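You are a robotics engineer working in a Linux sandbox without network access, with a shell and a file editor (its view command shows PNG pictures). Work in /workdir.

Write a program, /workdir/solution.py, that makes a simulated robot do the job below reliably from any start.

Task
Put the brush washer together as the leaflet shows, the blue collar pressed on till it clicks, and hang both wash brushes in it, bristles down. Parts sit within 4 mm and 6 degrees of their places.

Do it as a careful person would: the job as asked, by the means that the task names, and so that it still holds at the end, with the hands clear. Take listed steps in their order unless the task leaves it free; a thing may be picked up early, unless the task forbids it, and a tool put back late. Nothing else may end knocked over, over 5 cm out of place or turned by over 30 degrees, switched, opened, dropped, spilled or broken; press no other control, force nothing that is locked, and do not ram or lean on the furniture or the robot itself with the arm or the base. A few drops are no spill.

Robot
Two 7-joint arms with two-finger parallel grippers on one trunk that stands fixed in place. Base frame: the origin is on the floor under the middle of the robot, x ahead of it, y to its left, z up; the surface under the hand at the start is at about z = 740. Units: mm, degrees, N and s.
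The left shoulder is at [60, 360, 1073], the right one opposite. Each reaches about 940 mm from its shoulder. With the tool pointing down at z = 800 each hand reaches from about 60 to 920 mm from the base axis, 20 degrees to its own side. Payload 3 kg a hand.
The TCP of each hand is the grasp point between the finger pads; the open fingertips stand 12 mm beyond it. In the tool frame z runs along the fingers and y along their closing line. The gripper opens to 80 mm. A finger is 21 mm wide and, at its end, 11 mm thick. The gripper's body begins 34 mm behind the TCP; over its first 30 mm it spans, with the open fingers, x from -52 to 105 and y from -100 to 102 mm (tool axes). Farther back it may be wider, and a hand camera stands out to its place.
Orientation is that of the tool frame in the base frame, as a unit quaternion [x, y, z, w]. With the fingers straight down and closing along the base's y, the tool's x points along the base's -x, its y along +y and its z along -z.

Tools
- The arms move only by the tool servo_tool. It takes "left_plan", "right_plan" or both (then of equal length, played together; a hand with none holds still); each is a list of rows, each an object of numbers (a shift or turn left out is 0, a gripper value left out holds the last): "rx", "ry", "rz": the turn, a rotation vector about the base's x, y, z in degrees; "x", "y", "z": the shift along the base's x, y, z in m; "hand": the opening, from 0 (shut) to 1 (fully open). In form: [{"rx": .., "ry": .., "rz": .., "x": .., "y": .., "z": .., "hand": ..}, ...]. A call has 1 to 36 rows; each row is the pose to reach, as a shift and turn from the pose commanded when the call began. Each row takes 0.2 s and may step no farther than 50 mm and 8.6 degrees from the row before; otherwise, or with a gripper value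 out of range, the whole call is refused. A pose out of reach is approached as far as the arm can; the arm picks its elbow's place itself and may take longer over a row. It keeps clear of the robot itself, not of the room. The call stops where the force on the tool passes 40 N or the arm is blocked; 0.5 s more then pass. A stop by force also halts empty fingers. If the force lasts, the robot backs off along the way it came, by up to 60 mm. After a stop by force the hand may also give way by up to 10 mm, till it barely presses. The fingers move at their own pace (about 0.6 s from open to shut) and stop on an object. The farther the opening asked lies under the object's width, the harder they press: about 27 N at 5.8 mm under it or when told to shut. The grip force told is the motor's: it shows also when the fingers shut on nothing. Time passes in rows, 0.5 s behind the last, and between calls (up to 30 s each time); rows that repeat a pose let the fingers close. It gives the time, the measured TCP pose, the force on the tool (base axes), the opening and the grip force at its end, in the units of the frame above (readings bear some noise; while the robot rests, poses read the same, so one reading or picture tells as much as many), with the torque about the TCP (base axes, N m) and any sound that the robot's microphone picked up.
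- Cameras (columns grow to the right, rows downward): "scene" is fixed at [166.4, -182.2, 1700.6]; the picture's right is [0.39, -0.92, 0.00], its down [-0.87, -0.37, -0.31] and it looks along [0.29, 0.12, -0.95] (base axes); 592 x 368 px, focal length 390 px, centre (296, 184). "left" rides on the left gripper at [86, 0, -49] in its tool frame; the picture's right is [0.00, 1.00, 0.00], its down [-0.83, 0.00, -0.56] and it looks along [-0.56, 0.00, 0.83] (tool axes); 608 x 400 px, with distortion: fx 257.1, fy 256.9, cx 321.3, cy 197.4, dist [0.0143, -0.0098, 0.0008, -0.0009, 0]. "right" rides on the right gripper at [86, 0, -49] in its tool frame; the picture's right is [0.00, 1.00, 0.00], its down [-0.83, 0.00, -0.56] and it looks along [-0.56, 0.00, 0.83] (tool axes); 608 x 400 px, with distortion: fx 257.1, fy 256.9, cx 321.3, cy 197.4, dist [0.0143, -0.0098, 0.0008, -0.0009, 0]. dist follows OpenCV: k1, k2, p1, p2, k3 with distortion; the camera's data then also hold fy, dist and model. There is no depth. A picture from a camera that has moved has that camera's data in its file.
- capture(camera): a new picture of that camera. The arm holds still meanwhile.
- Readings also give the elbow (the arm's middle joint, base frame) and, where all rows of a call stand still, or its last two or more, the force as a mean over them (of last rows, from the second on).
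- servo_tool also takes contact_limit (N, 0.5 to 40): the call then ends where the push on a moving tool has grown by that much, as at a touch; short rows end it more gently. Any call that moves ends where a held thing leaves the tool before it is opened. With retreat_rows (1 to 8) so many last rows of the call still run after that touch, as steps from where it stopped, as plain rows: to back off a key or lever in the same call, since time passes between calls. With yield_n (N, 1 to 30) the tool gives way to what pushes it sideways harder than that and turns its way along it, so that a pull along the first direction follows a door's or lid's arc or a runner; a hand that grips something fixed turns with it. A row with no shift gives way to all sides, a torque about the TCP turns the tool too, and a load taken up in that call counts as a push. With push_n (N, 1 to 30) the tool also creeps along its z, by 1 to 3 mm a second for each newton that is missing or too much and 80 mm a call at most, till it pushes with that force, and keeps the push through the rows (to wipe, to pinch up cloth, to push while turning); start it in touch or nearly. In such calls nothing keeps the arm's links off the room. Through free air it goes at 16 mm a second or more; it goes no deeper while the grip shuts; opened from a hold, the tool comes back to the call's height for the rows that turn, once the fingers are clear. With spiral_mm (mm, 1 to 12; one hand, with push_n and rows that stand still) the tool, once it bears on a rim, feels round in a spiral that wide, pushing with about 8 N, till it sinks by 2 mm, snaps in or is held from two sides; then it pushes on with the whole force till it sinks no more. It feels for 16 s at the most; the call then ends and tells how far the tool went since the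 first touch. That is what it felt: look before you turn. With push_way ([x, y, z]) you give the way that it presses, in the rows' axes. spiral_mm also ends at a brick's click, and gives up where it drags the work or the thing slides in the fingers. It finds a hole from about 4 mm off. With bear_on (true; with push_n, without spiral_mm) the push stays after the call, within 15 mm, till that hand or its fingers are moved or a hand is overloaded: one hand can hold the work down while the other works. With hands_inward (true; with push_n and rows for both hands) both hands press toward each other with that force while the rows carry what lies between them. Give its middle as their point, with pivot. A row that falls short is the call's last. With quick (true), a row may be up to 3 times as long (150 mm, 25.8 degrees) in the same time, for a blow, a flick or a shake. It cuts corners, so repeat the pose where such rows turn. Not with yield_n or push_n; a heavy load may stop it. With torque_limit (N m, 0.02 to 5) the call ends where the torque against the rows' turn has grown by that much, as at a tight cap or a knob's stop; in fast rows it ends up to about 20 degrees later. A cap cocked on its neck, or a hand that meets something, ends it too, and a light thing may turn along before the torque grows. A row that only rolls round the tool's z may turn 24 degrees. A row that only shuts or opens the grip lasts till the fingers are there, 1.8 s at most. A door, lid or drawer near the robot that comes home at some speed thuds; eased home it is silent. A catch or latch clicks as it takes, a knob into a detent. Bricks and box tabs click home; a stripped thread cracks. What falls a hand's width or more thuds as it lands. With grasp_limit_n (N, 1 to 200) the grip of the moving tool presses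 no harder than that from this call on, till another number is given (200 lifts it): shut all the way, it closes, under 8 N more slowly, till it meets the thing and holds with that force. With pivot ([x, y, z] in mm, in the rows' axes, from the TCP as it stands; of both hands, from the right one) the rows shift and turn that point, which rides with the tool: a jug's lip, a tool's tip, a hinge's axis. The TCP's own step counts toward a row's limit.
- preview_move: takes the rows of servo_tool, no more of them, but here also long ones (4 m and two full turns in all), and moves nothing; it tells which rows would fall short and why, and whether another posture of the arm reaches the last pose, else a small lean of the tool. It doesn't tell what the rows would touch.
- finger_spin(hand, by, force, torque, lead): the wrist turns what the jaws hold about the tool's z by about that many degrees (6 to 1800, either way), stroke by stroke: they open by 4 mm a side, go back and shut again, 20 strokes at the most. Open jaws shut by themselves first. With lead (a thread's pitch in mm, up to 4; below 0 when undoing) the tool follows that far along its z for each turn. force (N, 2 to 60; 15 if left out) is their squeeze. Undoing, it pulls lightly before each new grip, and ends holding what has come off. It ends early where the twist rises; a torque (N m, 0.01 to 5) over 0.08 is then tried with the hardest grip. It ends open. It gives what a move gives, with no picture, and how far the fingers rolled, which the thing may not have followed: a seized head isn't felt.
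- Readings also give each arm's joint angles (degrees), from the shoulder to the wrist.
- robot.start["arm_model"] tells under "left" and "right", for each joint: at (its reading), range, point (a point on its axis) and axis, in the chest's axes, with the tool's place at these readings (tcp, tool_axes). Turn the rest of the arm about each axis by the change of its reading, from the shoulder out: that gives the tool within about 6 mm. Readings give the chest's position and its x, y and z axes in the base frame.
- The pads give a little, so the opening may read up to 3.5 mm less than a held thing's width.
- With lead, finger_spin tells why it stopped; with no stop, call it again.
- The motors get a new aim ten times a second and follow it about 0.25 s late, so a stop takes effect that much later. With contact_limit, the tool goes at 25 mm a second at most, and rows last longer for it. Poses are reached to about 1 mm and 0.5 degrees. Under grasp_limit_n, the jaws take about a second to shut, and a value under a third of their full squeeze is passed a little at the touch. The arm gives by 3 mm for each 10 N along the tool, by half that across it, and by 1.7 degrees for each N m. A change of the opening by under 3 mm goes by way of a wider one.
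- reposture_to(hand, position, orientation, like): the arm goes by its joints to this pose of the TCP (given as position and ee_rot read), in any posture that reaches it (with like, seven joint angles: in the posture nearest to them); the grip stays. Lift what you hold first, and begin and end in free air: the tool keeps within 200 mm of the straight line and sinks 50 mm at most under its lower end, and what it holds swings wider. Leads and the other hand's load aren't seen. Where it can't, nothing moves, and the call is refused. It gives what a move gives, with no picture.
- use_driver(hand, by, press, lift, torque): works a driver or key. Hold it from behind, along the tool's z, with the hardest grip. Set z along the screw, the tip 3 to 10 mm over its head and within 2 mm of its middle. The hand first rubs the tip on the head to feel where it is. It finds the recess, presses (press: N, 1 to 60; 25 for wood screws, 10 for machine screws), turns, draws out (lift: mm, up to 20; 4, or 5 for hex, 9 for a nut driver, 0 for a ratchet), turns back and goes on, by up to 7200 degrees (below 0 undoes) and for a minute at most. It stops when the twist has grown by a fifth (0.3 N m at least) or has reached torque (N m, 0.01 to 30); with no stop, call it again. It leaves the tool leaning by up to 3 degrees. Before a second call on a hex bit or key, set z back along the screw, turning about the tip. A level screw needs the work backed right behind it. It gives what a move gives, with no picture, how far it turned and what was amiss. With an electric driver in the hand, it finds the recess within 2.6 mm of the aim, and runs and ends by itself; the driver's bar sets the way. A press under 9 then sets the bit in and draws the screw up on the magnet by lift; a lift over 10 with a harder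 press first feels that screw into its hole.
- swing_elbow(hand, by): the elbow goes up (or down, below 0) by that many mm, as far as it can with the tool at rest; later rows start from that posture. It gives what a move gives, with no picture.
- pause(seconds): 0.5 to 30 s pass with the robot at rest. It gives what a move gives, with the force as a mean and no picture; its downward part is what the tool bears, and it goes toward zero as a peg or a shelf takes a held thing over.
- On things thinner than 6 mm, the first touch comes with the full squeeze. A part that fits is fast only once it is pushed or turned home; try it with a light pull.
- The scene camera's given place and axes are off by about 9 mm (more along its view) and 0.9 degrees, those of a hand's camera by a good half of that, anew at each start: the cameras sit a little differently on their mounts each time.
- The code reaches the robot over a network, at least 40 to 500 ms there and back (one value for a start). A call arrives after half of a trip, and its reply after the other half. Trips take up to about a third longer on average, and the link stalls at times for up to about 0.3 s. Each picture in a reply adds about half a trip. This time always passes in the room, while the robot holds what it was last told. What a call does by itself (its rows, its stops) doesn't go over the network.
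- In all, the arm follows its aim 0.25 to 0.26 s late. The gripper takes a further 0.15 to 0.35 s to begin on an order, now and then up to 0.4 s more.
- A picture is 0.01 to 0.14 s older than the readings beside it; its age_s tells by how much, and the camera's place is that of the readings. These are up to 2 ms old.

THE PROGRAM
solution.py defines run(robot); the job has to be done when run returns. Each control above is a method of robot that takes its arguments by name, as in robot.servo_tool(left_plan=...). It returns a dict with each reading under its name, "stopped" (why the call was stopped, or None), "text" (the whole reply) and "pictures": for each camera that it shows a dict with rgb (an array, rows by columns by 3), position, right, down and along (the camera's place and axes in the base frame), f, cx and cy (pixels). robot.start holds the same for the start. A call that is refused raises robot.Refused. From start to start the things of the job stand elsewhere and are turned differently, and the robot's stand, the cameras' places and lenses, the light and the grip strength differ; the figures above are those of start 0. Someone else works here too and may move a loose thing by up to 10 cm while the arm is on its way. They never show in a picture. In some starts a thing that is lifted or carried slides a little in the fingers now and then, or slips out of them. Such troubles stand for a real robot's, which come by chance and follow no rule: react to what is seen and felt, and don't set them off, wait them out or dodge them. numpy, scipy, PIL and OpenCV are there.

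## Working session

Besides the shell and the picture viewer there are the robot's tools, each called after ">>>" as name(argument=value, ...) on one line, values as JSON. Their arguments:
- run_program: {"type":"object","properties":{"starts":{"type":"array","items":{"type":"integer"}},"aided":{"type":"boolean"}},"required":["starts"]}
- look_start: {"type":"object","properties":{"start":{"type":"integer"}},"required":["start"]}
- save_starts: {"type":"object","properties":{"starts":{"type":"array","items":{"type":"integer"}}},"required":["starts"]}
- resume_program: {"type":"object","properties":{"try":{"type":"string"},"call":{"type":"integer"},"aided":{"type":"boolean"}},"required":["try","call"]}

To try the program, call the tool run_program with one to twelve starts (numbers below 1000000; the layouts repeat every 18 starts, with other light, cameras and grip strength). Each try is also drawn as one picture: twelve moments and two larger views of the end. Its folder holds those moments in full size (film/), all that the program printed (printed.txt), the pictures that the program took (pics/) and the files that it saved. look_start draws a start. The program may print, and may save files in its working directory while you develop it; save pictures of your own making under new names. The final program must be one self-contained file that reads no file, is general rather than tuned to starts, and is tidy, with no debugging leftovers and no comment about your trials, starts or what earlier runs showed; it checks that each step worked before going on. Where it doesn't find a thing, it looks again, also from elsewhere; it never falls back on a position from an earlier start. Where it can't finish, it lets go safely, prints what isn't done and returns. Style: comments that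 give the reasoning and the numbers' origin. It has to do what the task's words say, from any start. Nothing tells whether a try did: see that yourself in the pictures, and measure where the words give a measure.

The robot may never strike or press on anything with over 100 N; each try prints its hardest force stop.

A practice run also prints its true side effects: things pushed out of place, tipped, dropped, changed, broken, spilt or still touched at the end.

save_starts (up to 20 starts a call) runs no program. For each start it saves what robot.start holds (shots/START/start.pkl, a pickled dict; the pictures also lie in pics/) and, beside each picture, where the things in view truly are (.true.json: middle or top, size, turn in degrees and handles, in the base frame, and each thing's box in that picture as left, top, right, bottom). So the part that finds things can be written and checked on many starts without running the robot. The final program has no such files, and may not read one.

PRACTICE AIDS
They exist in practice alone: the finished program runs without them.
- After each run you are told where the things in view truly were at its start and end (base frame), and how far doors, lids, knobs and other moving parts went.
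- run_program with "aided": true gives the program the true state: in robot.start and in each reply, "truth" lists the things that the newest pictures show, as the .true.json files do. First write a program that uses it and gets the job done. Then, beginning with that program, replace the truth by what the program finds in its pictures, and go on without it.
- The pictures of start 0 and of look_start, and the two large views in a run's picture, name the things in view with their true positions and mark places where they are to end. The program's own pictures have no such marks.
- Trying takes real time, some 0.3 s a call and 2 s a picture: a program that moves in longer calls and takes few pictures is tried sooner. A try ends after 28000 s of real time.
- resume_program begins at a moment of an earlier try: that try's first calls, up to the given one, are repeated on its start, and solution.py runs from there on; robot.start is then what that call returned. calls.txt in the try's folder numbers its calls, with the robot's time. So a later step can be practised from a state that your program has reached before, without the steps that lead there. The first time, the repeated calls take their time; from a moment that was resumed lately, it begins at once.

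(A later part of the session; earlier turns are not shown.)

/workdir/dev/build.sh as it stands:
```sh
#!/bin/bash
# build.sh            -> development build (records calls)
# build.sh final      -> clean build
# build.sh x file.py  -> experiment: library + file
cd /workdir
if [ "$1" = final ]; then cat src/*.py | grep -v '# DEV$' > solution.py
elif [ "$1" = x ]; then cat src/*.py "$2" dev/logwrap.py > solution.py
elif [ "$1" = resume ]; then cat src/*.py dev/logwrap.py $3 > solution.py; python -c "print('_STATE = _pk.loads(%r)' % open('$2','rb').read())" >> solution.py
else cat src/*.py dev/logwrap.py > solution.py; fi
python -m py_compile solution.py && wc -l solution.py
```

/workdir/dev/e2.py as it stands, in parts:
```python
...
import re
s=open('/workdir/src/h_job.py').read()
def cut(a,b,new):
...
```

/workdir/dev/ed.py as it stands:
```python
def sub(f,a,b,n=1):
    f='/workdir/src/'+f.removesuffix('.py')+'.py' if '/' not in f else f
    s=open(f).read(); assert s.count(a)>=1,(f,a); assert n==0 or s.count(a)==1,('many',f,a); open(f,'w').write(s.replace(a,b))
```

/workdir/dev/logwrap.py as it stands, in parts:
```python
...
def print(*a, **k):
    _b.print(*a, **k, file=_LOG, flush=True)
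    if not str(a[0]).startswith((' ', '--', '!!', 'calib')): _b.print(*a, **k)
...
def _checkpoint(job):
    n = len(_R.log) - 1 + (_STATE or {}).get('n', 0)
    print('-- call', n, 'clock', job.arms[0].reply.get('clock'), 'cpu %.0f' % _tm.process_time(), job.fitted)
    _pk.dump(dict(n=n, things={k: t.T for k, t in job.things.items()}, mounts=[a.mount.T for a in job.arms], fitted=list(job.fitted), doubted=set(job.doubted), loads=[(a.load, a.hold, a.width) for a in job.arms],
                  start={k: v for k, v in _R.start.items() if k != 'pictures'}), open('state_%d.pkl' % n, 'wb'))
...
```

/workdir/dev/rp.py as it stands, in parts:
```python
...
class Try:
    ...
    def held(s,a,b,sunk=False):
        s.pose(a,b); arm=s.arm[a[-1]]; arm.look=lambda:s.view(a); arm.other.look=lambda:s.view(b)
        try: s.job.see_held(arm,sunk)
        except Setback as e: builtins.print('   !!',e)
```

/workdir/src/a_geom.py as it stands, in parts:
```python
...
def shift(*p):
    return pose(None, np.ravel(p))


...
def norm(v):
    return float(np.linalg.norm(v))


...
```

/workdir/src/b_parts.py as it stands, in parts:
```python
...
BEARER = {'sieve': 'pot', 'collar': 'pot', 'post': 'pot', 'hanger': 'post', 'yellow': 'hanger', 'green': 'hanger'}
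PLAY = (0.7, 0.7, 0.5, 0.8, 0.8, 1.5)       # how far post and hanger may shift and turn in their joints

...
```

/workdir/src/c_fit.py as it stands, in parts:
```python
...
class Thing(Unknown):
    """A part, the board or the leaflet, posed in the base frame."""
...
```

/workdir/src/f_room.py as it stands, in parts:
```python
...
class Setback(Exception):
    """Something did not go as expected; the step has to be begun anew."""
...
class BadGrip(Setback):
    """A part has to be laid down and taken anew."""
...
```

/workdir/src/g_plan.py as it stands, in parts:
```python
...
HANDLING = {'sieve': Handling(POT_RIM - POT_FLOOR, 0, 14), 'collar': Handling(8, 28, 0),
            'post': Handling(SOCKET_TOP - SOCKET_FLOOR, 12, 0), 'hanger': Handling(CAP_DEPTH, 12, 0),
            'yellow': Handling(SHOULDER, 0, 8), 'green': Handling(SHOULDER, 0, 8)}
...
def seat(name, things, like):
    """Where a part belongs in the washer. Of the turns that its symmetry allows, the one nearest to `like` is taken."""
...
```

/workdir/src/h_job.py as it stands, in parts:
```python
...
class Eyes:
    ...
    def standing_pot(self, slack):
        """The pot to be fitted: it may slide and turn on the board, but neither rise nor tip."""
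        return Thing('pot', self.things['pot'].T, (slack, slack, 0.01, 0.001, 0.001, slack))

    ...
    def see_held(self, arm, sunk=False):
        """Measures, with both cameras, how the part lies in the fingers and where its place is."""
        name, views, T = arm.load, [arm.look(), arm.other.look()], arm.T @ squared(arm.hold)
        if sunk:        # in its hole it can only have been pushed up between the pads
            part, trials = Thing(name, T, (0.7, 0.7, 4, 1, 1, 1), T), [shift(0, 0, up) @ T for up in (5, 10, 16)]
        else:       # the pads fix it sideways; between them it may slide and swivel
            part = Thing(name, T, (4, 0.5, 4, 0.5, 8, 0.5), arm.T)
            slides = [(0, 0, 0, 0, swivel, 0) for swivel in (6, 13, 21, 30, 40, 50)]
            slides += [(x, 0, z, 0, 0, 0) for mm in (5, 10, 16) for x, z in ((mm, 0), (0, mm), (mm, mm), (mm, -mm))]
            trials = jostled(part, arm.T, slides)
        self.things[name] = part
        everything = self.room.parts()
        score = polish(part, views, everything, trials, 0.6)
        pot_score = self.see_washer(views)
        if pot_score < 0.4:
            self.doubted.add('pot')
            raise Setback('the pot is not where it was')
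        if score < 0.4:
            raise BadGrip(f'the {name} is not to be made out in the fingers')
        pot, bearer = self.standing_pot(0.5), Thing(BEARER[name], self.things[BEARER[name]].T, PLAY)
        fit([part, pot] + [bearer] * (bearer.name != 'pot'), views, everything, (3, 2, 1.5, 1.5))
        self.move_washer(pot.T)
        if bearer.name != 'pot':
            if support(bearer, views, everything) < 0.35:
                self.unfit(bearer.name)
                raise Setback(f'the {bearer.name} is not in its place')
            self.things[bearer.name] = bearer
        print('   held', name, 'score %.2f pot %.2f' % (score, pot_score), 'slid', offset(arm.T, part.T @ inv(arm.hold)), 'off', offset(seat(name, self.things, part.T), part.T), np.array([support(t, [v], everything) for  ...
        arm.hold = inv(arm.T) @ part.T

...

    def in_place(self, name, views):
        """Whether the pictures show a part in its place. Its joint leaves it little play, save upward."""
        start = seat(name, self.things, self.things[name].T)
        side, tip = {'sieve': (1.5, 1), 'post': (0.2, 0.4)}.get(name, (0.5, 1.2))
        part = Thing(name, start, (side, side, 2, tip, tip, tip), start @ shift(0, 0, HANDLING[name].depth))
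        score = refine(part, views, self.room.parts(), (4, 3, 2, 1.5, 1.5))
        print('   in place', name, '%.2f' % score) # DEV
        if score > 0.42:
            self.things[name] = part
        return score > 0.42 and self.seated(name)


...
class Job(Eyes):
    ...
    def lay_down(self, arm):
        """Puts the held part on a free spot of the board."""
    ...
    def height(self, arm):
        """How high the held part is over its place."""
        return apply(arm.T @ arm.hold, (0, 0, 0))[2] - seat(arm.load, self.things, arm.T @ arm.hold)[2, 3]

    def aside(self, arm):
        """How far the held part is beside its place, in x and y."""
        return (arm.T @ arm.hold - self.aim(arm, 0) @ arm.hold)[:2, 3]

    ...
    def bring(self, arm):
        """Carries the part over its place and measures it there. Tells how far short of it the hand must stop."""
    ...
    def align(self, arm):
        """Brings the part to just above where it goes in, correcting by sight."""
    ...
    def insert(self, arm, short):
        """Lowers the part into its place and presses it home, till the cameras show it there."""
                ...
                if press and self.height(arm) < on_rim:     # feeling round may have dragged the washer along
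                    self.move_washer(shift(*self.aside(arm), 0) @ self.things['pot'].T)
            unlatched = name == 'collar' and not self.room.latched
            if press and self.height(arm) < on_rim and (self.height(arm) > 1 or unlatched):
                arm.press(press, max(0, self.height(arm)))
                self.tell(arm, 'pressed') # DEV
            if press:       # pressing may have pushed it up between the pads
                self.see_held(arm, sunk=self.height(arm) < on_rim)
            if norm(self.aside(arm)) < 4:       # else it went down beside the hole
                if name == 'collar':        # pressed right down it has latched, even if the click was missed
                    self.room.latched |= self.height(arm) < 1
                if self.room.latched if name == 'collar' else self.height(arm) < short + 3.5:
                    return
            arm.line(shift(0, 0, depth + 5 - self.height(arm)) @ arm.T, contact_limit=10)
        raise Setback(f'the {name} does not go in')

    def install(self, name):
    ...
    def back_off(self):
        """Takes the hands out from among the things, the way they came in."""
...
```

View /workdir/dev/v.png

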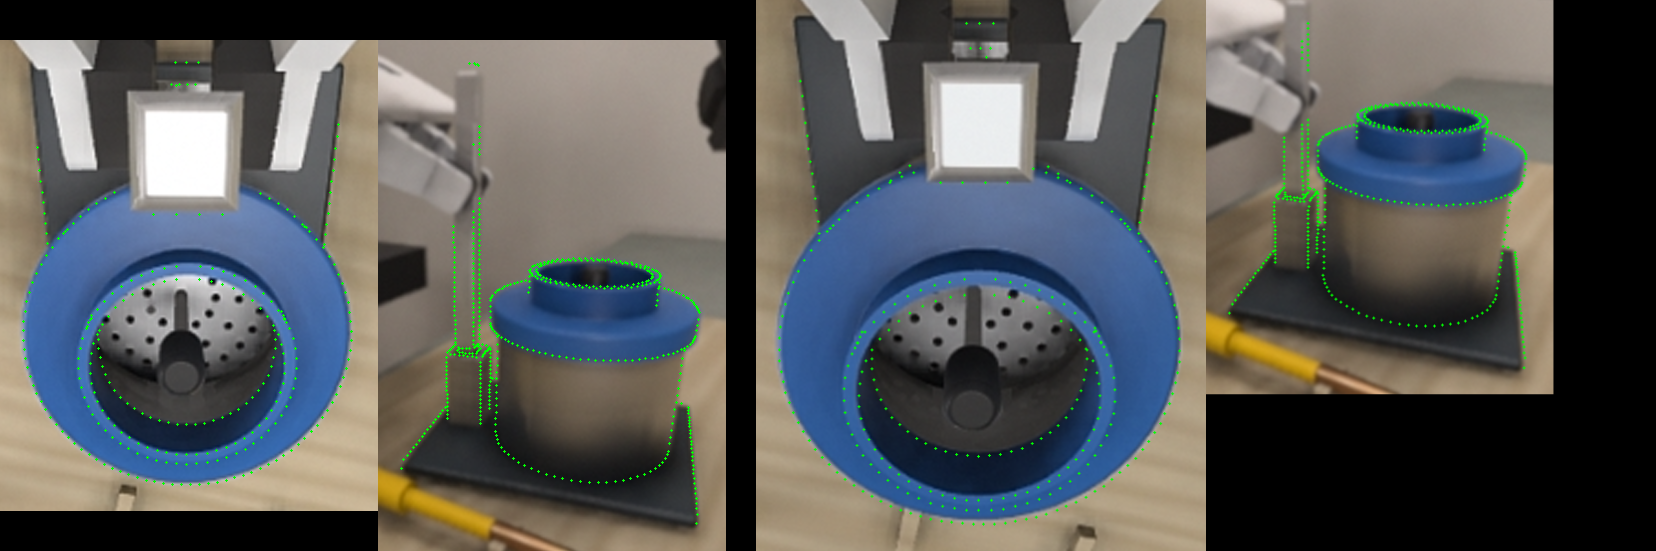

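```bash
cd /workdir; grep -l "does not go in" runs/0[2-4]*/printed.txt | while read f; do echo -n "$(echo $f | cut -d/ -f2):$(grep -c 'does not go in' $f) "; done; echo; cat > dev/t54.py <<'E'
# attempts per insertion, from dev logs
import glob,re,sys,collections
C=collections.defaultdict(list)
for pat in sys.argv[1:]:
  for f in sorted(glob.glob(f'/workdir/runs/{pat}_start*/log.txt')):
    name=None;n=0
    for l in open(f):
        if m:=re.match(r'   held (\w+)',l): name=m[1]
        if l.startswith('   lowered'): n+=1
        if l.startswith('   in place') and n: C[name].append(n); n=0
for k,v in C.items(): print(k,sorted(collections.Counter(v).items()))
E
python dev/t54.py 033 036 037 038; grep -n -A34 "    def insert" src/h_job.py | grep DEV | cut -c1-150; grep -h -A3 "^   lowered" runs/03[3678]*/log.txt | grep -E "held (post|hanger)" | awk '{print $2,$4}' | sort -k1,1 -k2,2n | awk '{a[$1]=a[$1]" "$2} END{for(k in a) print k, substr(a[k],1,90)}'
```

```text
023_start60:2 026_start69:1 032_start54:5 037_start113:2 043_start161:8 
sieve [(1, 46)]
collar [(1, 39), (2, 8)]
post [(1, 38), (2, 7), (3, 1), (11, 1)]
hanger [(1, 42), (2, 5)]
yellow [(1, 47)]
green [(1, 46), (2, 1)]
494-            self.tell(arm, 'lowered') # DEV
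499-                self.tell(arm, 'spiral') # DEV
502-                self.tell(arm, 'after spiral') # DEV
508-                self.tell(arm, 'pressed') # DEV
hanger  0.63 0.63 0.63 0.65 0.66 0.68 0.71 0.71 0.72 0.73 0.73 0.73 0.74 0.74 0.75 0.76 0.76 0.76
post  0.47 0.58 0.58 0.59 0.59 0.59 0.60 0.60 0.61 0.61 0.61 0.62 0.62 0.62 0.62 0.62 0.62 0.62
```

```bash
cd /workdir; grep -n -E "held post|lowered|spiral|pressed|post:|in place post|seated post" runs/037_start113/log.txt | sed 's/  */ /g; s/ F \[.*//; s/ slid \[[^]]*\]//' | awk '/held post/{p=1} p' | grep -E -B0 "lowered|spiral|pressed|post:|place|seated| -?[0-9]\.[0-9]* +-?[0-9.]* +-?[0-9.]* +-?[0-9.]* *\] \[" | cut -c1-110 | head -36
```

```text
53: lowered h 1.1 off [ 0.55 0.19 -0. -0.03 -0.31 -0.06]
54: pressed h 1.1 off [ 0.51 0.09 -0. -0.03 -0.31 -0.06]
55: held post score 0.60 pot 0.69 off [ 22.32 0.3 2.22 0.31 -11.88 0.14] [0.7 0.27 0.75 0.57]
--
58: held post score 0.69 pot 0.67 off [ 0.62 0.53 36.96 -0.02 -0.66 -0.3 ] [0.58 0.7 0.65 0.64]
60: lowered h 1.8 off [ 0.42 -0.01 -0. 0.16 0.08 -0.03]
61: pressed h 1.8 off [ 0.66 -0.02 -0. 0.25 -0.05 -0.05]
62: held post score 0.62 pot 0.68 off [ 21.82 0.41 2.87 0.59 -11.45 -0.04] [0.72 0.29 0.74 0.58]
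--
67: lowered h 1.4 off [ 0.83 0.01 -0. -0.07 0.02 0.04]
68: pressed h 1.4 off [ 0.96 -0.05 -0. -0.06 -0.09 0.16]
69: held post score 0.61 pot 0.69 off [ 21.85 0.35 2.39 0.33 -11.33 0.28] [0.72 0.31 0.72 0.59]
70: held post score 0.69 pot 0.74 off [-20.16 -1.63 43.71 -0.23 10.36 0.1 ] [0.6 0.68 0.77 0.66]
--
74: lowered h 2.0 off [-0.01 0.4 0. 0.04 0.09 0.03]
75: pressed h 1.9 off [-0.1 0.22 0. 0.04 0.09 0.03]
76: held post score 0.61 pot 0.68 off [ 21.97 0.36 2.83 0.28 -11.58 0.17] [0.71 0.29 0.73 0.59]
77:post: the post does not go in
--
87: lowered h 1.6 off [ 0.47 -0.05 -0. 0.31 -0.09 0.14]
88: pressed h 1.6 off [ 0.38 -0.01 -0. 0.31 -0.09 0.14]
89: held post score 0.61 pot 0.68 off [ 21.9 0.52 2.52 0.66 -11.48 0.23] [0.71 0.3 0.73 0.57]
--
94: lowered h 1.8 off [ 0.53 0.15 -0. -0.05 0.01 -0.07]
95: pressed h 1.8 off [ 0.63 0.11 -0. 0.11 -0.43 -0.06]
96: held post score 0.63 pot 0.69 off [ 21.28 0.4 3. 0.39 -11.36 0.15] [0.72 0.33 0.73 0.6 ]
--
100: lowered h 35.3 off [-0.72 0.2 0. 0.04 -0. -0.06]
101: spiral h 0.8 off [ 4.51 0.22 -0. -0.23 -2.62 0.11]
102: after spiral h 0.7 off [ 4.28 0.21 -0. -0.23 -2.62 0.11]
103: held post score 0.58 pot 0.61 off [ 21.37 0.32 2.3 0.02 -11.31 0.36] [0.73 0.29 0.73 0.59]
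--
108: lowered h 1.3 off [ 0.74 0.09 -0. -0.05 -0.09 0.09]
109: pressed h 1.2 off [ 0.65 0.13 -0. -0.05 -0.09 0.09]
110: held post score 0.62 pot 0.68 off [ 21.63 0.32 2.19 0.24 -11.27 0.22] [0.73 0.33 0.73 0.59]
111:post: the post does not go in
```

```bash
cd /workdir/dev; PYTHONPATH=. python - <<'E'
from ed import sub
f='/workdir/src/h_job.py'
sub(f,'''        if score < 0.4:
            raise BadGrip(f'the {name} is not to be made out in the fingers')
        pot, bearer = self.standing_pot(0.5), Thing(BEARER[name], self.things[BEARER[name]].T, PLAY)
''','''        if score < (0.25 if sunk else 0.4):     # once sunk, little of it shows, and the touch speaks for it too
            raise BadGrip(f'the {name} is not to be made out in the fingers')
        pot, bearer = self.standing_pot(0.5), Thing(BEARER[name], self.things[BEARER[name]].T, PLAY)
        if bearer.name == 'post':       # only the watcher sees it, and can't tell its distance; its socket does
            bearer = self.at_home('post', 0.5)
''')
sub(f,'''    def in_place(self, name, views):
        """Whether the pictures show a part in its place. Its joint leaves it little play, save upward."""
        start = seat(name, self.things, self.things[name].T)
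        side, tip = {'sieve': (1.5, 1), 'post': (0.2, 0.4)}.get(name, (0.5, 1.2))
        part = Thing(name, start, (side, side, 2, tip, tip, tip), start @ shift(0, 0, HANDLING[name].depth))
''','''    def at_home(self, name, rise):
        """A part to be fitted in its place. Its joint leaves it little play, save upward."""
        start = seat(name, self.things, self.things[name].T)
        side, tip = {'sieve': (1.5, 1), 'post': (0.2, 0.4)}.get(name, (0.5, 1.2))
        return Thing(name, start, (side, side, rise, tip, tip, tip), start @ shift(0, 0, HANDLING[name].depth))

    def in_place(self, name, views):
        """Whether the pictures show a part in its place."""
        part = self.at_home(name, 2)
''')
sub(f,'''            if norm(self.aside(arm)) < 4:       # else it went down beside the hole
''','''            if norm(self.aside(arm)) < 8:       # gone down beside its hole, a part would be 14 mm off or more
''')
sub(f,'''                if self.room.latched if name == 'collar' else self.height(arm) < short + 3.5:
''','''                # A part that keeps stopping a little high is let go all the same; it shows better without the hand.
                if self.room.latched if name == 'collar' else self.height(arm) < short + 3.5 + 1.5 * attempt:
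''')
sub(f,'''        raise Setback(f'the {name} does not go in')
''','''        raise BadGrip(f'the {name} does not go in')
''')
E
grep -n -A14 "        try:$" ../src/h_job.py | grep -A14 -B1 from_below; sed -i "s/except Setback as e: builtins.print('   !!',e)/except Setback as e: builtins.print('   !!',e)/" rp.py
OMP_NUM_THREADS=1 python t53.py | sed 's/  */ /g' | grep -A2 "aside before" | cut -c1-150;  OMP_NUM_THREADS=1 python t52.py | grep "^2" | cut -c1-150
```

```text
537:        try:
538-            if from_below(arm.hold):
539-                arm = self.hand_over(arm)
540-            short = self.bring(arm)
541-        except (NoWay, BadGrip):        # not with this grip
542-            self.lay_down(arm)
543-            raise
544-        _checkpoint(self) # DEV
545-        self.insert(arm, short if short > 1 else 0)
546-        self.let_go(arm)
547-        views = [arm.look(), arm.other.look()]
548-        self.see_washer(views)
549-        if not self.in_place(name, views):
550-            raise Setback(f'the {name} is not seen in its place')
551-        self.doubted.discard(name)
--
 aside before [1.5 0.52]
 held post score 0.39 pot 0.65 slid [-1.26 0.47 0.73 0.14 0.07 0.25] off [-0.02 -0.68 1.56 -0.71 -0.29 -0.08] [0.43 0.34 0.64 0.62]
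149L pot [573.6 22.4] -168.1 post [514.5 9.9 765.8] aside [0.67 0.12] h 1.6
--
 aside before [0.14 0.04]
 held post score 0.25 pot 0.67 slid [-1.41 -0.06 0.3 -0.05 0.22 -0.09] off [ 0.04 -0.24 -0.17 -0.28 0.24 -0.15] [0.2 0.24 0.71 0.64]
176L pot [572.8 22.1] -168.0 post [513.3 9.6 764.1] aside [0.23 0.09] h -0.2
--
 aside before [ 0.36 -0.23]
 held post score 0.44 pot 0.59 slid [-0.4 -0.14 0.33 -0.02 -0.04 -0.04] off [-0.05 -0.36 -4.43 -0.19 0.02 0.15] [0.38 0.4 0.67 0.54]
198L pot [572.9 21.6] -168.7 post [513.5 9.6 759.8] aside [0.37 0.02] h -4.4
217R pot [573.3  21.6] -168.3 post top [513.5   9.3] hanger [512.3   8.4 933.8] aside [-1.25 -0.84] h 60.4
220R pot [573.6  21.7] -168.2 post top [513.6   9.4] hanger [511.9   8.6 900.4] aside [-1.67 -0.79] h 27.2
225R pot [573.6  21.7] -168.3 post top [513.6   9.5] hanger [511.7   7.  901. ] aside [-1.88 -2.48] h 27.7
234R pot [574.5  22.2] -168.4 post top [515.    9.9] hanger [515.5  10.  874.1] aside [0.46 0.09] h 0.9
238R pot [574.1  21.8] -168.3 post top [514.1  10. ] hanger [512.4   6.9 900.5] aside [-1.79 -3.05] h 27.2
241R pot [574.   21.8] -168.3 post top [513.8   9.8] hanger [511.9   7.1 898. ] aside [-2.04 -2.69] h 24.7
244R pot [573.9  21.8] -168.3 post top [513.8   9.8] hanger [510.8   7.1 897. ] aside [-3.02 -2.65] h 23.8
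253R pot [574.6  22.1] -168.3 post top [515.   10.1] hanger [515.6  10.4 874.2] aside [0.61 0.4 ] h 1.0
```

```bash
cd /workdir/dev; PYTHONPATH=. python - <<'E'
from ed import sub
f='/workdir/src/h_job.py'
sub(f,'''        if score < (0.25 if sunk else 0.4):     # once sunk, little of it shows, and the touch speaks for it too
''','''        if score < 0.4 and not sunk:        # once it is sunk little of it shows, but the touch speaks for it
''')
sub(f,'''            short = self.bring(arm)
        except (NoWay, BadGrip):        # not with this grip
            self.lay_down(arm)
            raise
        _checkpoint(self) # DEV
        self.insert(arm, short if short > 1 else 0)
''','''            short = self.bring(arm)
            _checkpoint(self) # DEV
            self.insert(arm, short if short > 1 else 0)
        except (NoWay, BadGrip):        # not with this grip
            self.back_off()
            self.lay_down(arm)
            raise
''')
sub(f,'''        pot, bearer = self.standing_pot(0.5), Thing(BEARER[name], self.things[BEARER[name]].T, PLAY)
        if bearer.name == 'post':       # only the watcher sees it, and can't tell its distance; its socket does
            bearer = self.at_home('post', 0.5)
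''','''        pot, bearer = self.standing_pot(0.5), Thing(BEARER[name], self.things[BEARER[name]].T, PLAY)
        if bearer.name == 'post':       # only the watcher sees it, so its distance has to come from its socket
            bearer = self.at_home('post', 0.5)
''')
sub('/workdir/src/b_parts.py',"# how far post and hanger may shift and turn in their joints","# how far the hanger may shift and turn on the post between two looks")
E
cd ..; cat > dev/x_stuck.py <<'E'

# rehearsal: each part's first insertion is treated as failed, to exercise the re-grip
_ins = Job.insert; _done = set()
def _insert(self, arm, short):
    if arm.load in _done or arm.load in ('sieve', 'green'): return _ins(self, arm, short)
    _done.add(arm.load); self.align(arm)
    raise BadGrip(f'the {arm.load} does not go in (rehearsed)')
Job.insert = _insert
E
dev/build.sh x dev/x_stuck.py
```

```text
2155 solution.py
```

>>> run_program(starts=[161,113,160,148])

```text
start 161: the program ran to its end; ended at 1049 s after 339 calls; force stops 0; side effects: none; picture: runs/044_start161/film.png
truly, at the start (base frame, mm): washer pot middle [562.0, 20.0, 789.0], turned -168.0 degrees; scrub sieve middle [404.0, 132.0, 783.0], turned 1.0 degrees; square post middle [700.0, 58.0, 764.0], turned 54.0 degrees; brush hanger middle [723.0, -135.0, 764.0], turned 93.0 degrees; green wash brush middle [536.0, -139.0, 765.0], turned -91.0 degrees; yellow wash brush middle [537.0, -74.0, 765.0], turned -91.0 degrees; splash collar middle [707.0, 271.0, 763.0], turned -17.0 degrees; brush washer board middle [590.0, 55.0, 753.0], turned -91.0 degrees
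truly, at the end (base frame, mm): washer pot middle [559.0, 22.0, 789.0], turned -171.0 degrees; scrub sieve middle [569.0, 23.0, 805.0], turned -46.0 degrees; square post middle [510.0, 14.0, 831.0], turned -81.0 degrees; brush hanger middle [551.0, 20.0, 886.0], turned -171.0 degrees; green wash brush middle [588.0, 27.0, 878.0], turned -48.0 degrees; yellow wash brush middle [554.0, 22.0, 879.0], turned -36.0 degrees; splash collar middle [570.0, 23.0, 832.0], turned -22.0 degrees
collar: the collar does not go in (rehearsed)
post: the post is not to be made out in the fingers
hanger: the hanger does not go in (rehearsed)
yellow: the yellow does not go in (rehearsed)
The brush washer is put together, with both brushes in it.
calls 340 pictures 130 real 1148 cpu 324

start 113: the program ran to its end; ended at 983 s after 337 calls; force stops 0; side effects: none; picture: runs/044_start113/film.png
truly, at the start (base frame, mm): washer pot middle [521.0, 91.0, 789.0], turned -66.0 degrees; scrub sieve middle [419.0, 306.0, 785.0], turned -149.0 degrees; square post middle [701.0, 83.0, 764.0], turned -10.0 degrees; brush hanger middle [793.0, 27.0, 753.0], turned -86.0 degrees; green wash brush middle [541.0, -117.0, 765.0], turned -90.0 degrees; yellow wash brush middle [542.0, -52.0, 765.0], turned -90.0 degrees; splash collar middle [703.0, 332.0, 761.0], turned 65.0 degrees; brush washer board middle [591.0, 78.0, 753.0], turned -90.0 degrees; brush washer leaflet middle [955.0, 119.0, 873.0], turned -88.0 degrees
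truly, at the end (base frame, mm): washer pot middle [521.0, 91.0, 789.0], turned -66.0 degrees; scrub sieve middle [517.0, 102.0, 805.0], turned -166.0 degrees; square post middle [541.0, 47.0, 831.0], turned -156.0 degrees; brush hanger middle [525.0, 84.0, 886.0], turned -66.0 degrees; green wash brush middle [509.0, 119.0, 878.0], turned -26.0 degrees; yellow wash brush middle [522.0, 87.0, 879.0], turned -54.0 degrees; splash collar middle [516.0, 102.0, 832.0], turned -63.0 degrees
collar: the collar does not go in (rehearsed)
post: the post does not go in (rehearsed)
hanger: the hanger does not go in (rehearsed)
hanger: the hanger is not where it was
yellow: the yellow does not go in (rehearsed)
The brush washer is put together, with both brushes in it.
calls 338 pictures 125 real 1099 cpu 336

start 160: the program ran to its end; ended at 968 s after 335 calls; force stops 0; side effects: none; picture: runs/044_start160/film.png
truly, at the start (base frame, mm): washer pot middle [605.0, 11.0, 789.0], turned 41.0 degrees; scrub sieve middle [547.0, 184.0, 793.0], turned -156.0 degrees; square post middle [715.0, -20.0, 764.0], turned -85.0 degrees; brush hanger middle [770.0, -144.0, 761.0], turned -81.0 degrees; green wash brush middle [539.0, -206.0, 765.0], turned -95.0 degrees; yellow wash brush middle [545.0, -142.0, 765.0], turned -95.0 degrees; splash collar middle [668.0, 245.0, 760.0], turned -95.0 degrees; brush washer board middle [605.0, -16.0, 753.0], turned -95.0 degrees
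truly, at the end (base frame, mm): washer pot middle [605.0, 11.0, 789.0], turned 41.0 degrees; scrub sieve middle [596.0, 5.0, 805.0], turned 178.0 degrees; square post middle [642.0, 43.0, 831.0], turned -49.0 degrees; brush hanger middle [611.0, 16.0, 886.0], turned 41.0 degrees; green wash brush middle [582.0, -8.0, 878.0], turned 156.0 degrees; yellow wash brush middle [607.0, 14.0, 879.0], turned 176.0 degrees; splash collar middle [596.0, 3.0, 832.0], turned -155.0 degrees
collar: the collar does not go in (rehearsed)
post: the post has slipped out of the fingers
hanger: the hanger is not where it was
hanger: the hanger does not go in (rehearsed)
yellow: the yellow does not go in (rehearsed)
The brush washer is put together, with both brushes in it.
calls 336 pictures 129 real 1183 cpu 389

start 148: the program ran to its end; ended at 1050 s after 333 calls; force stops 0; side effects: none; picture: runs/044_start148/film.png
truly, at the start (base frame, mm): washer pot middle [474.0, 87.0, 789.0], turned -17.0 degrees; scrub sieve middle [440.0, 278.0, 789.0], turned -33.0 degrees; square post middle [706.0, 83.0, 764.0], turned -6.0 degrees; brush hanger middle [723.0, -56.0, 764.0], turned 138.0 degrees; green wash brush middle [538.0, -110.0, 765.0], turned -93.0 degrees; yellow wash brush middle [541.0, -45.0, 765.0], turned -93.0 degrees; splash collar middle [701.0, 303.0, 763.0], turned -156.0 degrees; brush washer board middle [596.0, 83.0, 753.0], turned -93.0 degrees
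truly, at the end (base frame, mm): washer pot middle [475.0, 87.0, 789.0], turned -17.0 degrees; scrub sieve middle [463.0, 90.0, 805.0], turned -72.0 degrees; brush hanger middle [482.0, 85.0, 886.0], turned -17.0 degrees; green wash brush middle [447.0, 96.0, 878.0], turned 88.0 degrees; yellow wash brush middle [479.0, 85.0, 879.0], turned -33.0 degrees; splash collar middle [464.0, 90.0, 832.0], turned 138.0 degrees
truly, parts that move: teal mailer right front ear turns from 90 (shut) to 0 (open) degrees: -0 at the start, -0 to -0 on the way, -0 at the end; teal mailer front wall turns from 90 (shut) to 0 (open) degrees: 0 at the start, 0 to 0 on the way, 0 at the end
collar: the collar does not go in (rehearsed)
post: the post does not go in (rehearsed)
hanger: the hanger does not go in (rehearsed)
yellow: the yellow does not go in (rehearsed)
The brush washer is put together, with both brushes in it.
calls 334 pictures 121 real 1153 cpu 363
```

```bash
cd /workdir; grep -E "held (post|hanger)|lowered|spiral|pressed|^post:|^hanger:|in place (post|hanger)|plan post|watcher" runs/044_start161/log.txt | sed 's/  */ /g; s/ F \[.*//; s/ jaw.*//' | awk '/plan post/{p=1} p' | head -44 | cut -c1-150; python dev/t54.py 044
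```

```text
 plan post left cost 5.4 grip at [ 7. 0. 86.] along [-0.87 0. -0.48] x [-0.48 0. 0.87]
 watcher [ 138.32 -241.8 111.54]
 held post score 0.53 pot 0.63 slid [ 0.29 -0.03 -0.91 0.01 3.32 -0. ] off [-4.8 1.46 75.59 0.3 3.12 -0.21] [0.23 0.53 0.62 0.6 ]
post: the post is not to be made out in the fingers
 plan post left cost 8.1 grip at [-12.5 0. 112. ] along [ 0.84 0. -0.54] x [-0.54 0. -0.84]
 watcher [ 162.33 -164.26 90.55]
 held post score 0.71 pot 0.58 slid [ 0.24 -0.19 -0.55 0.03 1.78 -0.06] off [-5.31 0.14 74.41 0. 1.94 -0.48] [0.74 0.67 0. 0.57]
 held post score 0.64 pot 0.58 slid [ 1.97 0.19 -0.09 -0.01 -0.75 0. ] off [ 0.09 -1.02 39.84 -0.42 -0.52 0.49] [0.74 0.55 0.37 0.57]
 held post score 0.69 pot 0.60 slid [-1.84 -0.01 0.35 -0.02 0.96 0.05] off [ 0.13 -0.1 37.4 0.19 0.67 0.01] [0.67 0.61 0.55 0.57]
 lowered h 34.1 off [-0.66 1.06 0. 0.15 0.31 0. ]
 held post score 0.65 pot 0.58 slid [ 1.39 -0.24 -0.54 -0. -0.72 0. ] off [ 0.63 -1.03 40.33 -0.09 -0.93 0.1 ] [0.71 0.58 0.35 0.57]
 held post score 0.65 pot 0.58 slid [-0.58 0.39 0.09 -0.01 0.23 0. ] off [ 0.13 0. 37.76 0.19 0.12 -0.09] [0.72 0.56 0.51 0.56]
 lowered h 32.8 off [-1.13 0.42 0. -0.25 0.16 0.03]
 spiral h -0.9 off [-3.94 -1.56 0. 0.51 -0.64 -2.29]
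 after spiral h -0.9 off [-5.12 -3.32 0. 0.37 -0.33 -3.14]
 held post score 0.68 pot 0.52 slid [ 0.54 -0.32 -0.73 -0.09 -0.37 0.16] off [-0.22 0.03 -0.85 0.55 -0.7 -2.84] [0.77 0.59 0.61 0.44]
 in place post 0.65
 watcher [198.21 195.42 112.33]
 held hanger score 0.74 pot 0.61 slid [-0.09 0.27 0.45 0.01 -3.71 0.34] off [ 1.49 -1.51 61.52 0.14 -3.75 -0.67] [0.76 0.86 0. 0.83]
 held hanger score 0.74 pot 0.58 slid [-0. 0.27 -0.11 -0.11 0.17 -0.03] off [ 0.62 0.63 28.46 0.01 0.06 -0.24] [0.76 0.91 0. 0.78]
 held hanger score 0.77 pot 0.57 slid [-0.18 -0.06 -0.13 0.05 -0.12 -0.02] off [-0.02 -0.44 24.89 -0.09 -0.11 0.26] [0.77 0.9 0. 0.78]
hanger: the hanger does not go in (rehearsed)
 watcher [ 239.9 -138.9 112.13]
 held hanger score 0.77 pot 0.66 slid [-1.77 -0.28 0.54 -0.01 -0.54 0.27] off [-1.67 0.96 62.91 -0.26 -0.06 0.14] [0.69 0.81 0.84 0.48]
 held hanger score 0.76 pot 0.65 slid [ 0.03 -0.24 -0.09 0.07 -0.03 -0.06] off [-0.58 0.54 29.25 -0.19 0.4 0.21] [0.7 0.82 0.75 0.42]
 lowered h 1.2 off [-0.6 -0.34 0. 0.22 -0.31 0.32]
 pressed h 0.8 off [-0.89 0.46 -0. 0.35 -0.09 0.32]
 held hanger score 0.73 pot 0.66 slid [ 0.38 -0.1 0.18 -0.26 -0.24 0.34] off [-0.7 0.12 0.78 0.31 0.19 -0.13] [0.69 0.81 0.79 0.45]
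 in place hanger 0.80
 watcher [ 112.03 -199.77 96.49]
 watcher [ 58.11 -222.48 91.71]
 lowered h -0.3 off [-0.65 -1.38 0. -0.21 -0.18 -0. ]
 watcher [ -1.08 -230.82 94.44]
 lowered h -2.4 off [ 1.9 0.38 0. 0.22 -0.3 0. ]
 in place post 0.71
 in place hanger 0.77
sieve [(1, 4)]
collar [(1, 3), (2, 1)]
post [(1, 3), (2, 1)]
hanger [(1, 2), (2, 2)]
yellow [(1, 4)]
green [(1, 4)]
```

```bash
cd /workdir; dev/build.sh final; awk 'length>120' solution.py | wc -l; grep -c -E "_checkpoint|_extra|_restore|_tb\b|DEV|rehears" solution.py; cp solution.py dev/final_3.py; md5sum solution.py
```

```text
2064 solution.py
0
0
49bf9e53560de5343e8987b864ad7563  solution.py
```

>>> run_program(starts=[162,163,164,165,166,167,168,169,170,171,172,173])

```text
start 162: the program ran to its end; ended at 693 s after 299 calls; force stops 0; side effects: none; picture: runs/045_start162/film.png
truly, at the start (base frame, mm): washer pot middle [480.0, -82.0, 789.0], turned 158.0 degrees; scrub sieve middle [404.0, 193.0, 783.0], turned -23.0 degrees; square post middle [595.0, -62.0, 764.0], turned 101.0 degrees; brush hanger middle [627.0, -254.0, 764.0], turned -46.0 degrees; green wash brush middle [435.0, -262.0, 765.0], turned -90.0 degrees; yellow wash brush middle [435.0, -197.0, 765.0], turned -90.0 degrees; splash collar middle [566.0, 155.0, 763.0], turned -107.0 degrees; brush washer board middle [485.0, -67.0, 753.0], turned -90.0 degrees; brush washer leaflet middle [832.0, -86.0, 873.0], turned -85.0 degrees
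truly, at the end (base frame, mm): washer pot middle [480.0, -83.0, 789.0], turned 158.0 degrees; scrub sieve middle [489.0, -88.0, 805.0], turned -19.0 degrees; square post middle [434.0, -64.0, 831.0], turned -112.0 degrees; brush hanger middle [472.0, -79.0, 886.0], turned 158.0 degrees; green wash brush middle [506.0, -93.0, 878.0], turned -154.0 degrees; yellow wash brush middle [476.0, -80.0, 879.0], turned -39.0 degrees; splash collar middle [490.0, -87.0, 832.0], turned -107.0 degrees
post: the post does not go in
The brush washer is put together, with both brushes in it.

start 163: the program ran to its end; ended at 478 s after 184 calls; force stops 0; side effects: none; picture: runs/045_start163/film.png
truly, at the start (base frame, mm): washer pot middle [659.0, 124.0, 789.0], turned 92.0 degrees; scrub sieve middle [612.0, 327.0, 789.0], turned 94.0 degrees; square post middle [765.0, 95.0, 764.0], turned -94.0 degrees; brush hanger middle [539.0, 13.0, 764.0], turned 168.0 degrees; green wash brush middle [606.0, -106.0, 765.0], turned -90.0 degrees; yellow wash brush middle [606.0, -41.0, 765.0], turned -90.0 degrees; splash collar middle [794.0, 318.0, 761.0], turned -34.0 degrees; brush washer board middle [655.0, 90.0, 753.0], turned -90.0 degrees
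truly, at the end (base frame, mm): washer pot middle [659.0, 125.0, 789.0], turned 92.0 degrees; scrub sieve middle [659.0, 113.0, 805.0], turned 37.0 degrees; square post middle [657.0, 174.0, 831.0], turned 2.0 degrees; brush hanger middle [658.0, 133.0, 886.0], turned 92.0 degrees; green wash brush middle [659.0, 96.0, 878.0], turned 163.0 degrees; yellow wash brush middle [659.0, 129.0, 879.0], turned 167.0 degrees; splash collar middle [659.0, 113.0, 832.0], turned -51.0 degrees
The brush washer is put together, with both brushes in it.

start 164: the program ran to its end; ended at 666 s after 223 calls; force stops 0; side effects: none; picture: runs/045_start164/film.png
truly, at the start (base frame, mm): washer pot middle [435.0, -13.0, 789.0], turned -30.0 degrees; scrub sieve middle [479.0, 200.0, 793.0], turned 123.0 degrees; square post middle [660.0, 5.0, 764.0], turned -13.0 degrees; brush hanger middle [504.0, -287.0, 759.0], turned -73.0 degrees; green wash brush middle [504.0, -199.0, 765.0], turned -89.0 degrees; yellow wash brush middle [503.0, -134.0, 765.0], turned -89.0 degrees; splash collar middle [642.0, 255.0, 761.0], turned 132.0 degrees; brush washer board middle [550.0, -2.0, 753.0], turned -89.0 degrees; brush washer leaflet middle [870.0, 84.0, 873.0], turned -99.0 degrees
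truly, at the end (base frame, mm): washer pot middle [435.0, -13.0, 789.0], turned -30.0 degrees; scrub sieve middle [426.0, -9.0, 805.0], turned 72.0 degrees; square post middle [478.0, -38.0, 831.0], turned 150.0 degrees; brush hanger middle [442.0, -17.0, 886.0], turned -30.0 degrees; green wash brush middle [410.0, 1.0, 878.0], turned 34.0 degrees; yellow wash brush middle [440.0, -16.0, 879.0], turned -32.0 degrees; splash collar middle [425.0, -8.0, 832.0], turned 87.0 degrees
collar: the collar has slipped out of the fingers
hanger: the hanger has slipped out of the fingers
The brush washer is put together, with both brushes in it.

start 165: the program ran to its end; ended at 504 s after 208 calls; force stops 0; side effects: none; picture: runs/045_start165/film.png
truly, at the start (base frame, mm): washer pot middle [657.0, 104.0, 789.0], turned 98.0 degrees; scrub sieve middle [493.0, 206.0, 789.0], turned -163.0 degrees; square post middle [764.0, 121.0, 764.0], turned 101.0 degrees; brush hanger middle [605.0, -189.0, 753.0], turned -28.0 degrees; green wash brush middle [601.0, -78.0, 765.0], turned -91.0 degrees; yellow wash brush middle [603.0, -13.0, 765.0], turned -91.0 degrees; splash collar middle [788.0, 361.0, 760.0], turned -77.0 degrees; brush washer board middle [654.0, 117.0, 753.0], turned -91.0 degrees
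truly, at the end (base frame, mm): washer pot middle [657.0, 104.0, 789.0], turned 98.0 degrees; scrub sieve middle [660.0, 94.0, 805.0], turned 75.0 degrees; square post middle [650.0, 152.0, 831.0], turned -82.0 degrees; brush hanger middle [656.0, 112.0, 886.0], turned 98.0 degrees; green wash brush middle [661.0, 75.0, 878.0], turned 173.0 degrees; yellow wash brush middle [656.0, 109.0, 879.0], turned 173.0 degrees; splash collar middle [658.0, 92.0, 832.0], turned -96.0 degrees
The brush washer is put together, with both brushes in it.

start 166: the program ran to its end; ended at 685 s after 218 calls; force stops 0; side effects: none; picture: runs/045_start166/film.png
truly, at the start (base frame, mm): washer pot middle [475.0, 87.0, 789.0], turned -17.0 degrees; scrub sieve middle [440.0, 278.0, 789.0], turned -33.0 degrees; square post middle [706.0, 83.0, 764.0], turned -6.0 degrees; brush hanger middle [723.0, -57.0, 764.0], turned 138.0 degrees; green wash brush middle [538.0, -110.0, 765.0], turned -93.0 degrees; yellow wash brush middle [541.0, -45.0, 765.0], turned -93.0 degrees; splash collar middle [701.0, 303.0, 763.0], turned -156.0 degrees; brush washer board middle [596.0, 83.0, 753.0], turned -93.0 degrees; brush washer leaflet middle [916.0, -18.0, 873.0], turned -97.0 degrees
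truly, at the end (base frame, mm): washer pot middle [475.0, 87.0, 789.0], turned -17.0 degrees; scrub sieve middle [463.0, 89.0, 805.0], turned -68.0 degrees; brush hanger middle [482.0, 84.0, 886.0], turned -17.0 degrees; green wash brush middle [446.0, 94.0, 878.0], turned 87.0 degrees; yellow wash brush middle [479.0, 85.0, 879.0], turned -92.0 degrees; splash collar middle [464.0, 90.0, 832.0], turned 163.0 degrees
truly, parts that move: teal mailer right front ear turns from 90 (shut) to 0 (open) degrees: -0 at the start, -0 to -0 on the way, -0 at the end; teal mailer front wall turns from 90 (shut) to 0 (open) degrees: 0 at the start, 0 to 0 on the way, 0 at the end
The brush washer is put together, with both brushes in it.

start 167: the program ran to its end; ended at 549 s after 203 calls; force stops 0; side effects: none; picture: runs/045_start167/film.png
truly, at the start (base frame, mm): washer pot middle [521.0, 91.0, 789.0], turned -66.0 degrees; scrub sieve middle [419.0, 306.0, 785.0], turned -149.0 degrees; square post middle [701.0, 83.0, 764.0], turned -10.0 degrees; brush hanger middle [793.0, 27.0, 753.0], turned -86.0 degrees; green wash brush middle [541.0, -117.0, 765.0], turned -90.0 degrees; yellow wash brush middle [542.0, -52.0, 765.0], turned -90.0 degrees; splash collar middle [703.0, 332.0, 761.0], turned 65.0 degrees; brush washer board middle [591.0, 78.0, 753.0], turned -90.0 degrees
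truly, at the end (base frame, mm): washer pot middle [521.0, 90.0, 789.0], turned -66.0 degrees; scrub sieve middle [517.0, 101.0, 805.0], turned -171.0 degrees; square post middle [542.0, 46.0, 831.0], turned 114.0 degrees; brush hanger middle [525.0, 83.0, 886.0], turned -66.0 degrees; green wash brush middle [509.0, 117.0, 878.0], turned -52.0 degrees; yellow wash brush middle [523.0, 86.0, 879.0], turned -21.0 degrees; splash collar middle [517.0, 101.0, 832.0], turned 41.0 degrees
sieve: the sieve has slipped out of the fingers
The brush washer is put together, with both brushes in it.

start 168: the program ran to its end; ended at 820 s after 259 calls; force stops 0; side effects: none; picture: runs/045_start168/film.png
truly, at the start (base frame, mm): washer pot middle [561.0, 23.0, 789.0], turned 12.0 degrees; scrub sieve middle [569.0, 201.0, 793.0], turned 66.0 degrees; square post middle [765.0, -5.0, 764.0], turned -19.0 degrees; brush hanger middle [578.0, -301.0, 753.0], turned 49.0 degrees; green wash brush middle [606.0, -205.0, 765.0], turned -90.0 degrees; yellow wash brush middle [606.0, -140.0, 765.0], turned -90.0 degrees; splash collar middle [783.0, 214.0, 762.0], turned 104.0 degrees; brush washer board middle [655.0, -10.0, 753.0], turned -90.0 degrees
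truly, at the end (base frame, mm): washer pot middle [561.0, 23.0, 789.0], turned 12.0 degrees; scrub sieve middle [549.0, 19.0, 805.0], turned -137.0 degrees; square post middle [609.0, 33.0, 831.0], turned 102.0 degrees; brush hanger middle [569.0, 24.0, 886.0], turned 12.0 degrees; green wash brush middle [533.0, 17.0, 878.0], turned 57.0 degrees; yellow wash brush middle [566.0, 24.0, 879.0], turned -63.0 degrees; splash collar middle [550.0, 20.0, 832.0], turned 75.0 degrees
sieve: the sieve has slipped out of the fingers
post: the post has slipped out of the fingers
post: the right arm has no clear way
The brush washer is put together, with both brushes in it.

start 169: the program ran to its end; ended at 714 s after 282 calls; force stops 0; side effects: none; picture: runs/045_start169/film.png
truly, at the start (base frame, mm): washer pot middle [419.0, 100.0, 789.0], turned -166.0 degrees; scrub sieve middle [463.0, 384.0, 785.0], turned 133.0 degrees; square post middle [656.0, 134.0, 764.0], turned 7.0 degrees; brush hanger middle [722.0, -60.0, 753.0], turned -92.0 degrees; green wash brush middle [494.0, -65.0, 765.0], turned -91.0 degrees; yellow wash brush middle [495.0, 0.0, 765.0], turned -91.0 degrees; splash collar middle [590.0, 345.0, 763.0], turned -113.0 degrees; brush washer board middle [546.0, 130.0, 753.0], turned -91.0 degrees
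truly, at the end (base frame, mm): washer pot middle [419.0, 100.0, 789.0], turned -166.0 degrees; scrub sieve middle [430.0, 104.0, 805.0], turned 57.0 degrees; square post middle [371.0, 88.0, 830.0], turned 14.0 degrees; brush hanger middle [411.0, 98.0, 886.0], turned -166.0 degrees; green wash brush middle [447.0, 108.0, 878.0], turned -128.0 degrees; yellow wash brush middle [415.0, 98.0, 879.0], turned -61.0 degrees; splash collar middle [430.0, 102.0, 832.0], turned -151.0 degrees
hanger: the hanger has slipped out of the fingers
hanger: the hanger has slipped out of the fingers
hanger: the hanger has slipped out of the fingers
The brush washer is put together, with both brushes in it.

start 170: the program ran to its end; ended at 611 s after 212 calls; force stops 0; side effects: none; picture: runs/045_start170/film.png
truly, at the start (base frame, mm): washer pot middle [501.0, 44.0, 789.0], turned -75.0 degrees; scrub sieve middle [326.0, -33.0, 785.0], turned -16.0 degrees; square post middle [615.0, 30.0, 764.0], turned -65.0 degrees; brush hanger middle [678.0, 89.0, 762.0], turned 127.0 degrees; green wash brush middle [460.0, -175.0, 765.0], turned -89.0 degrees; yellow wash brush middle [459.0, -110.0, 765.0], turned -89.0 degrees; splash collar middle [425.0, 246.0, 763.0], turned -127.0 degrees; brush washer leaflet middle [851.0, 80.0, 873.0], turned -91.0 degrees; brush washer board middle [505.0, 22.0, 753.0], turned -89.0 degrees
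truly, at the end (base frame, mm): washer pot middle [501.0, 44.0, 789.0], turned -75.0 degrees; scrub sieve middle [498.0, 56.0, 805.0], turned 43.0 degrees; square post middle [513.0, -3.0, 831.0], turned 105.0 degrees; brush hanger middle [503.0, 37.0, 886.0], turned -75.0 degrees; green wash brush middle [493.0, 74.0, 878.0], turned -27.0 degrees; yellow wash brush middle [501.0, 40.0, 879.0], turned -30.0 degrees; splash collar middle [498.0, 56.0, 832.0], turned -164.0 degrees
sieve: the sieve has slipped out of the fingers
The brush washer is put together, with both brushes in it.

start 171: the program ran to its end; ended at 549 s after 226 calls; force stops 0; side effects: none; picture: runs/045_start171/film.png
truly, at the start (base frame, mm): washer pot middle [463.0, 98.0, 789.0], turned -101.0 degrees; scrub sieve middle [417.0, 266.0, 793.0], turned 145.0 degrees; square post middle [662.0, 68.0, 764.0], turned -20.0 degrees; brush hanger middle [597.0, 83.0, 764.0], turned 43.0 degrees; green wash brush middle [500.0, -131.0, 765.0], turned -91.0 degrees; yellow wash brush middle [501.0, -66.0, 765.0], turned -91.0 degrees; splash collar middle [621.0, 309.0, 763.0], turned 50.0 degrees; brush washer board middle [552.0, 64.0, 753.0], turned -91.0 degrees; brush washer leaflet middle [871.0, 30.0, 873.0], turned -84.0 degrees
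truly, at the end (base frame, mm): washer pot middle [463.0, 98.0, 789.0], turned -101.0 degrees; scrub sieve middle [465.0, 108.0, 805.0], turned 146.0 degrees; square post middle [454.0, 50.0, 831.0], turned 79.0 degrees; brush hanger middle [461.0, 90.0, 886.0], turned -101.0 degrees; green wash brush middle [469.0, 126.0, 878.0], turned -13.0 degrees; yellow wash brush middle [462.0, 92.0, 879.0], turned -27.0 degrees; splash collar middle [465.0, 109.0, 832.0], turned -27.0 degrees
hanger: the hanger has slipped out of the fingers
The brush washer is put together, with both brushes in it.

start 172: the program ran to its end; ended at 522 s after 185 calls; force stops 0; side effects: none; picture: runs/045_start172/film.png
truly, at the start (base frame, mm): washer pot middle [573.0, 64.0, 789.0], turned -7.0 degrees; scrub sieve middle [533.0, 221.0, 793.0], turned 135.0 degrees; square post middle [701.0, 33.0, 764.0], turned -48.0 degrees; brush hanger middle [735.0, -98.0, 764.0], turned -134.0 degrees; green wash brush middle [549.0, -173.0, 765.0], turned -88.0 degrees; yellow wash brush middle [546.0, -108.0, 765.0], turned -88.0 degrees; splash collar middle [693.0, 225.0, 763.0], turned 18.0 degrees; brush washer board middle [591.0, 24.0, 753.0], turned -88.0 degrees; brush washer leaflet middle [942.0, 9.0, 873.0], turned -90.0 degrees
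truly, at the end (base frame, mm): washer pot middle [573.0, 64.0, 789.0], turned -7.0 degrees; scrub sieve middle [561.0, 65.0, 805.0], turned 103.0 degrees; square post middle [621.0, 58.0, 831.0], turned 83.0 degrees; brush hanger middle [581.0, 63.0, 886.0], turned -7.0 degrees; green wash brush middle [543.0, 67.0, 878.0], turned 123.0 degrees; yellow wash brush middle [578.0, 64.0, 879.0], turned 8.0 degrees; splash collar middle [561.0, 65.0, 832.0], turned 8.0 degrees
The brush washer is put together, with both brushes in it.

start 173: the program ran to its end; ended at 489 s after 178 calls; force stops 0; side effects: none; picture: runs/045_start173/film.png
truly, at the start (base frame, mm): washer pot middle [570.0, -42.0, 789.0], turned 85.0 degrees; scrub sieve middle [400.0, 134.0, 789.0], turned -42.0 degrees; square post middle [663.0, -6.0, 764.0], turned 120.0 degrees; brush hanger middle [661.0, -262.0, 762.0], turned -36.0 degrees; green wash brush middle [497.0, -201.0, 765.0], turned -92.0 degrees; yellow wash brush middle [499.0, -136.0, 765.0], turned -92.0 degrees; splash collar middle [677.0, 240.0, 761.0], turned -25.0 degrees; brush washer board middle [553.0, -7.0, 753.0], turned -92.0 degrees; brush washer leaflet middle [880.0, -2.0, 873.0], turned -84.0 degrees
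truly, at the end (base frame, mm): washer pot middle [570.0, -42.0, 789.0], turned 85.0 degrees; scrub sieve middle [569.0, -54.0, 805.0], turned -38.0 degrees; square post middle [574.0, 6.0, 831.0], turned -95.0 degrees; brush hanger middle [570.0, -34.0, 886.0], turned 85.0 degrees; green wash brush middle [567.0, -72.0, 878.0], turned -173.0 degrees; yellow wash brush middle [570.0, -37.0, 879.0], turned 159.0 degrees; splash collar middle [568.0, -54.0, 832.0], turned -49.0 degrees
The brush washer is put together, with both brushes in it.
```

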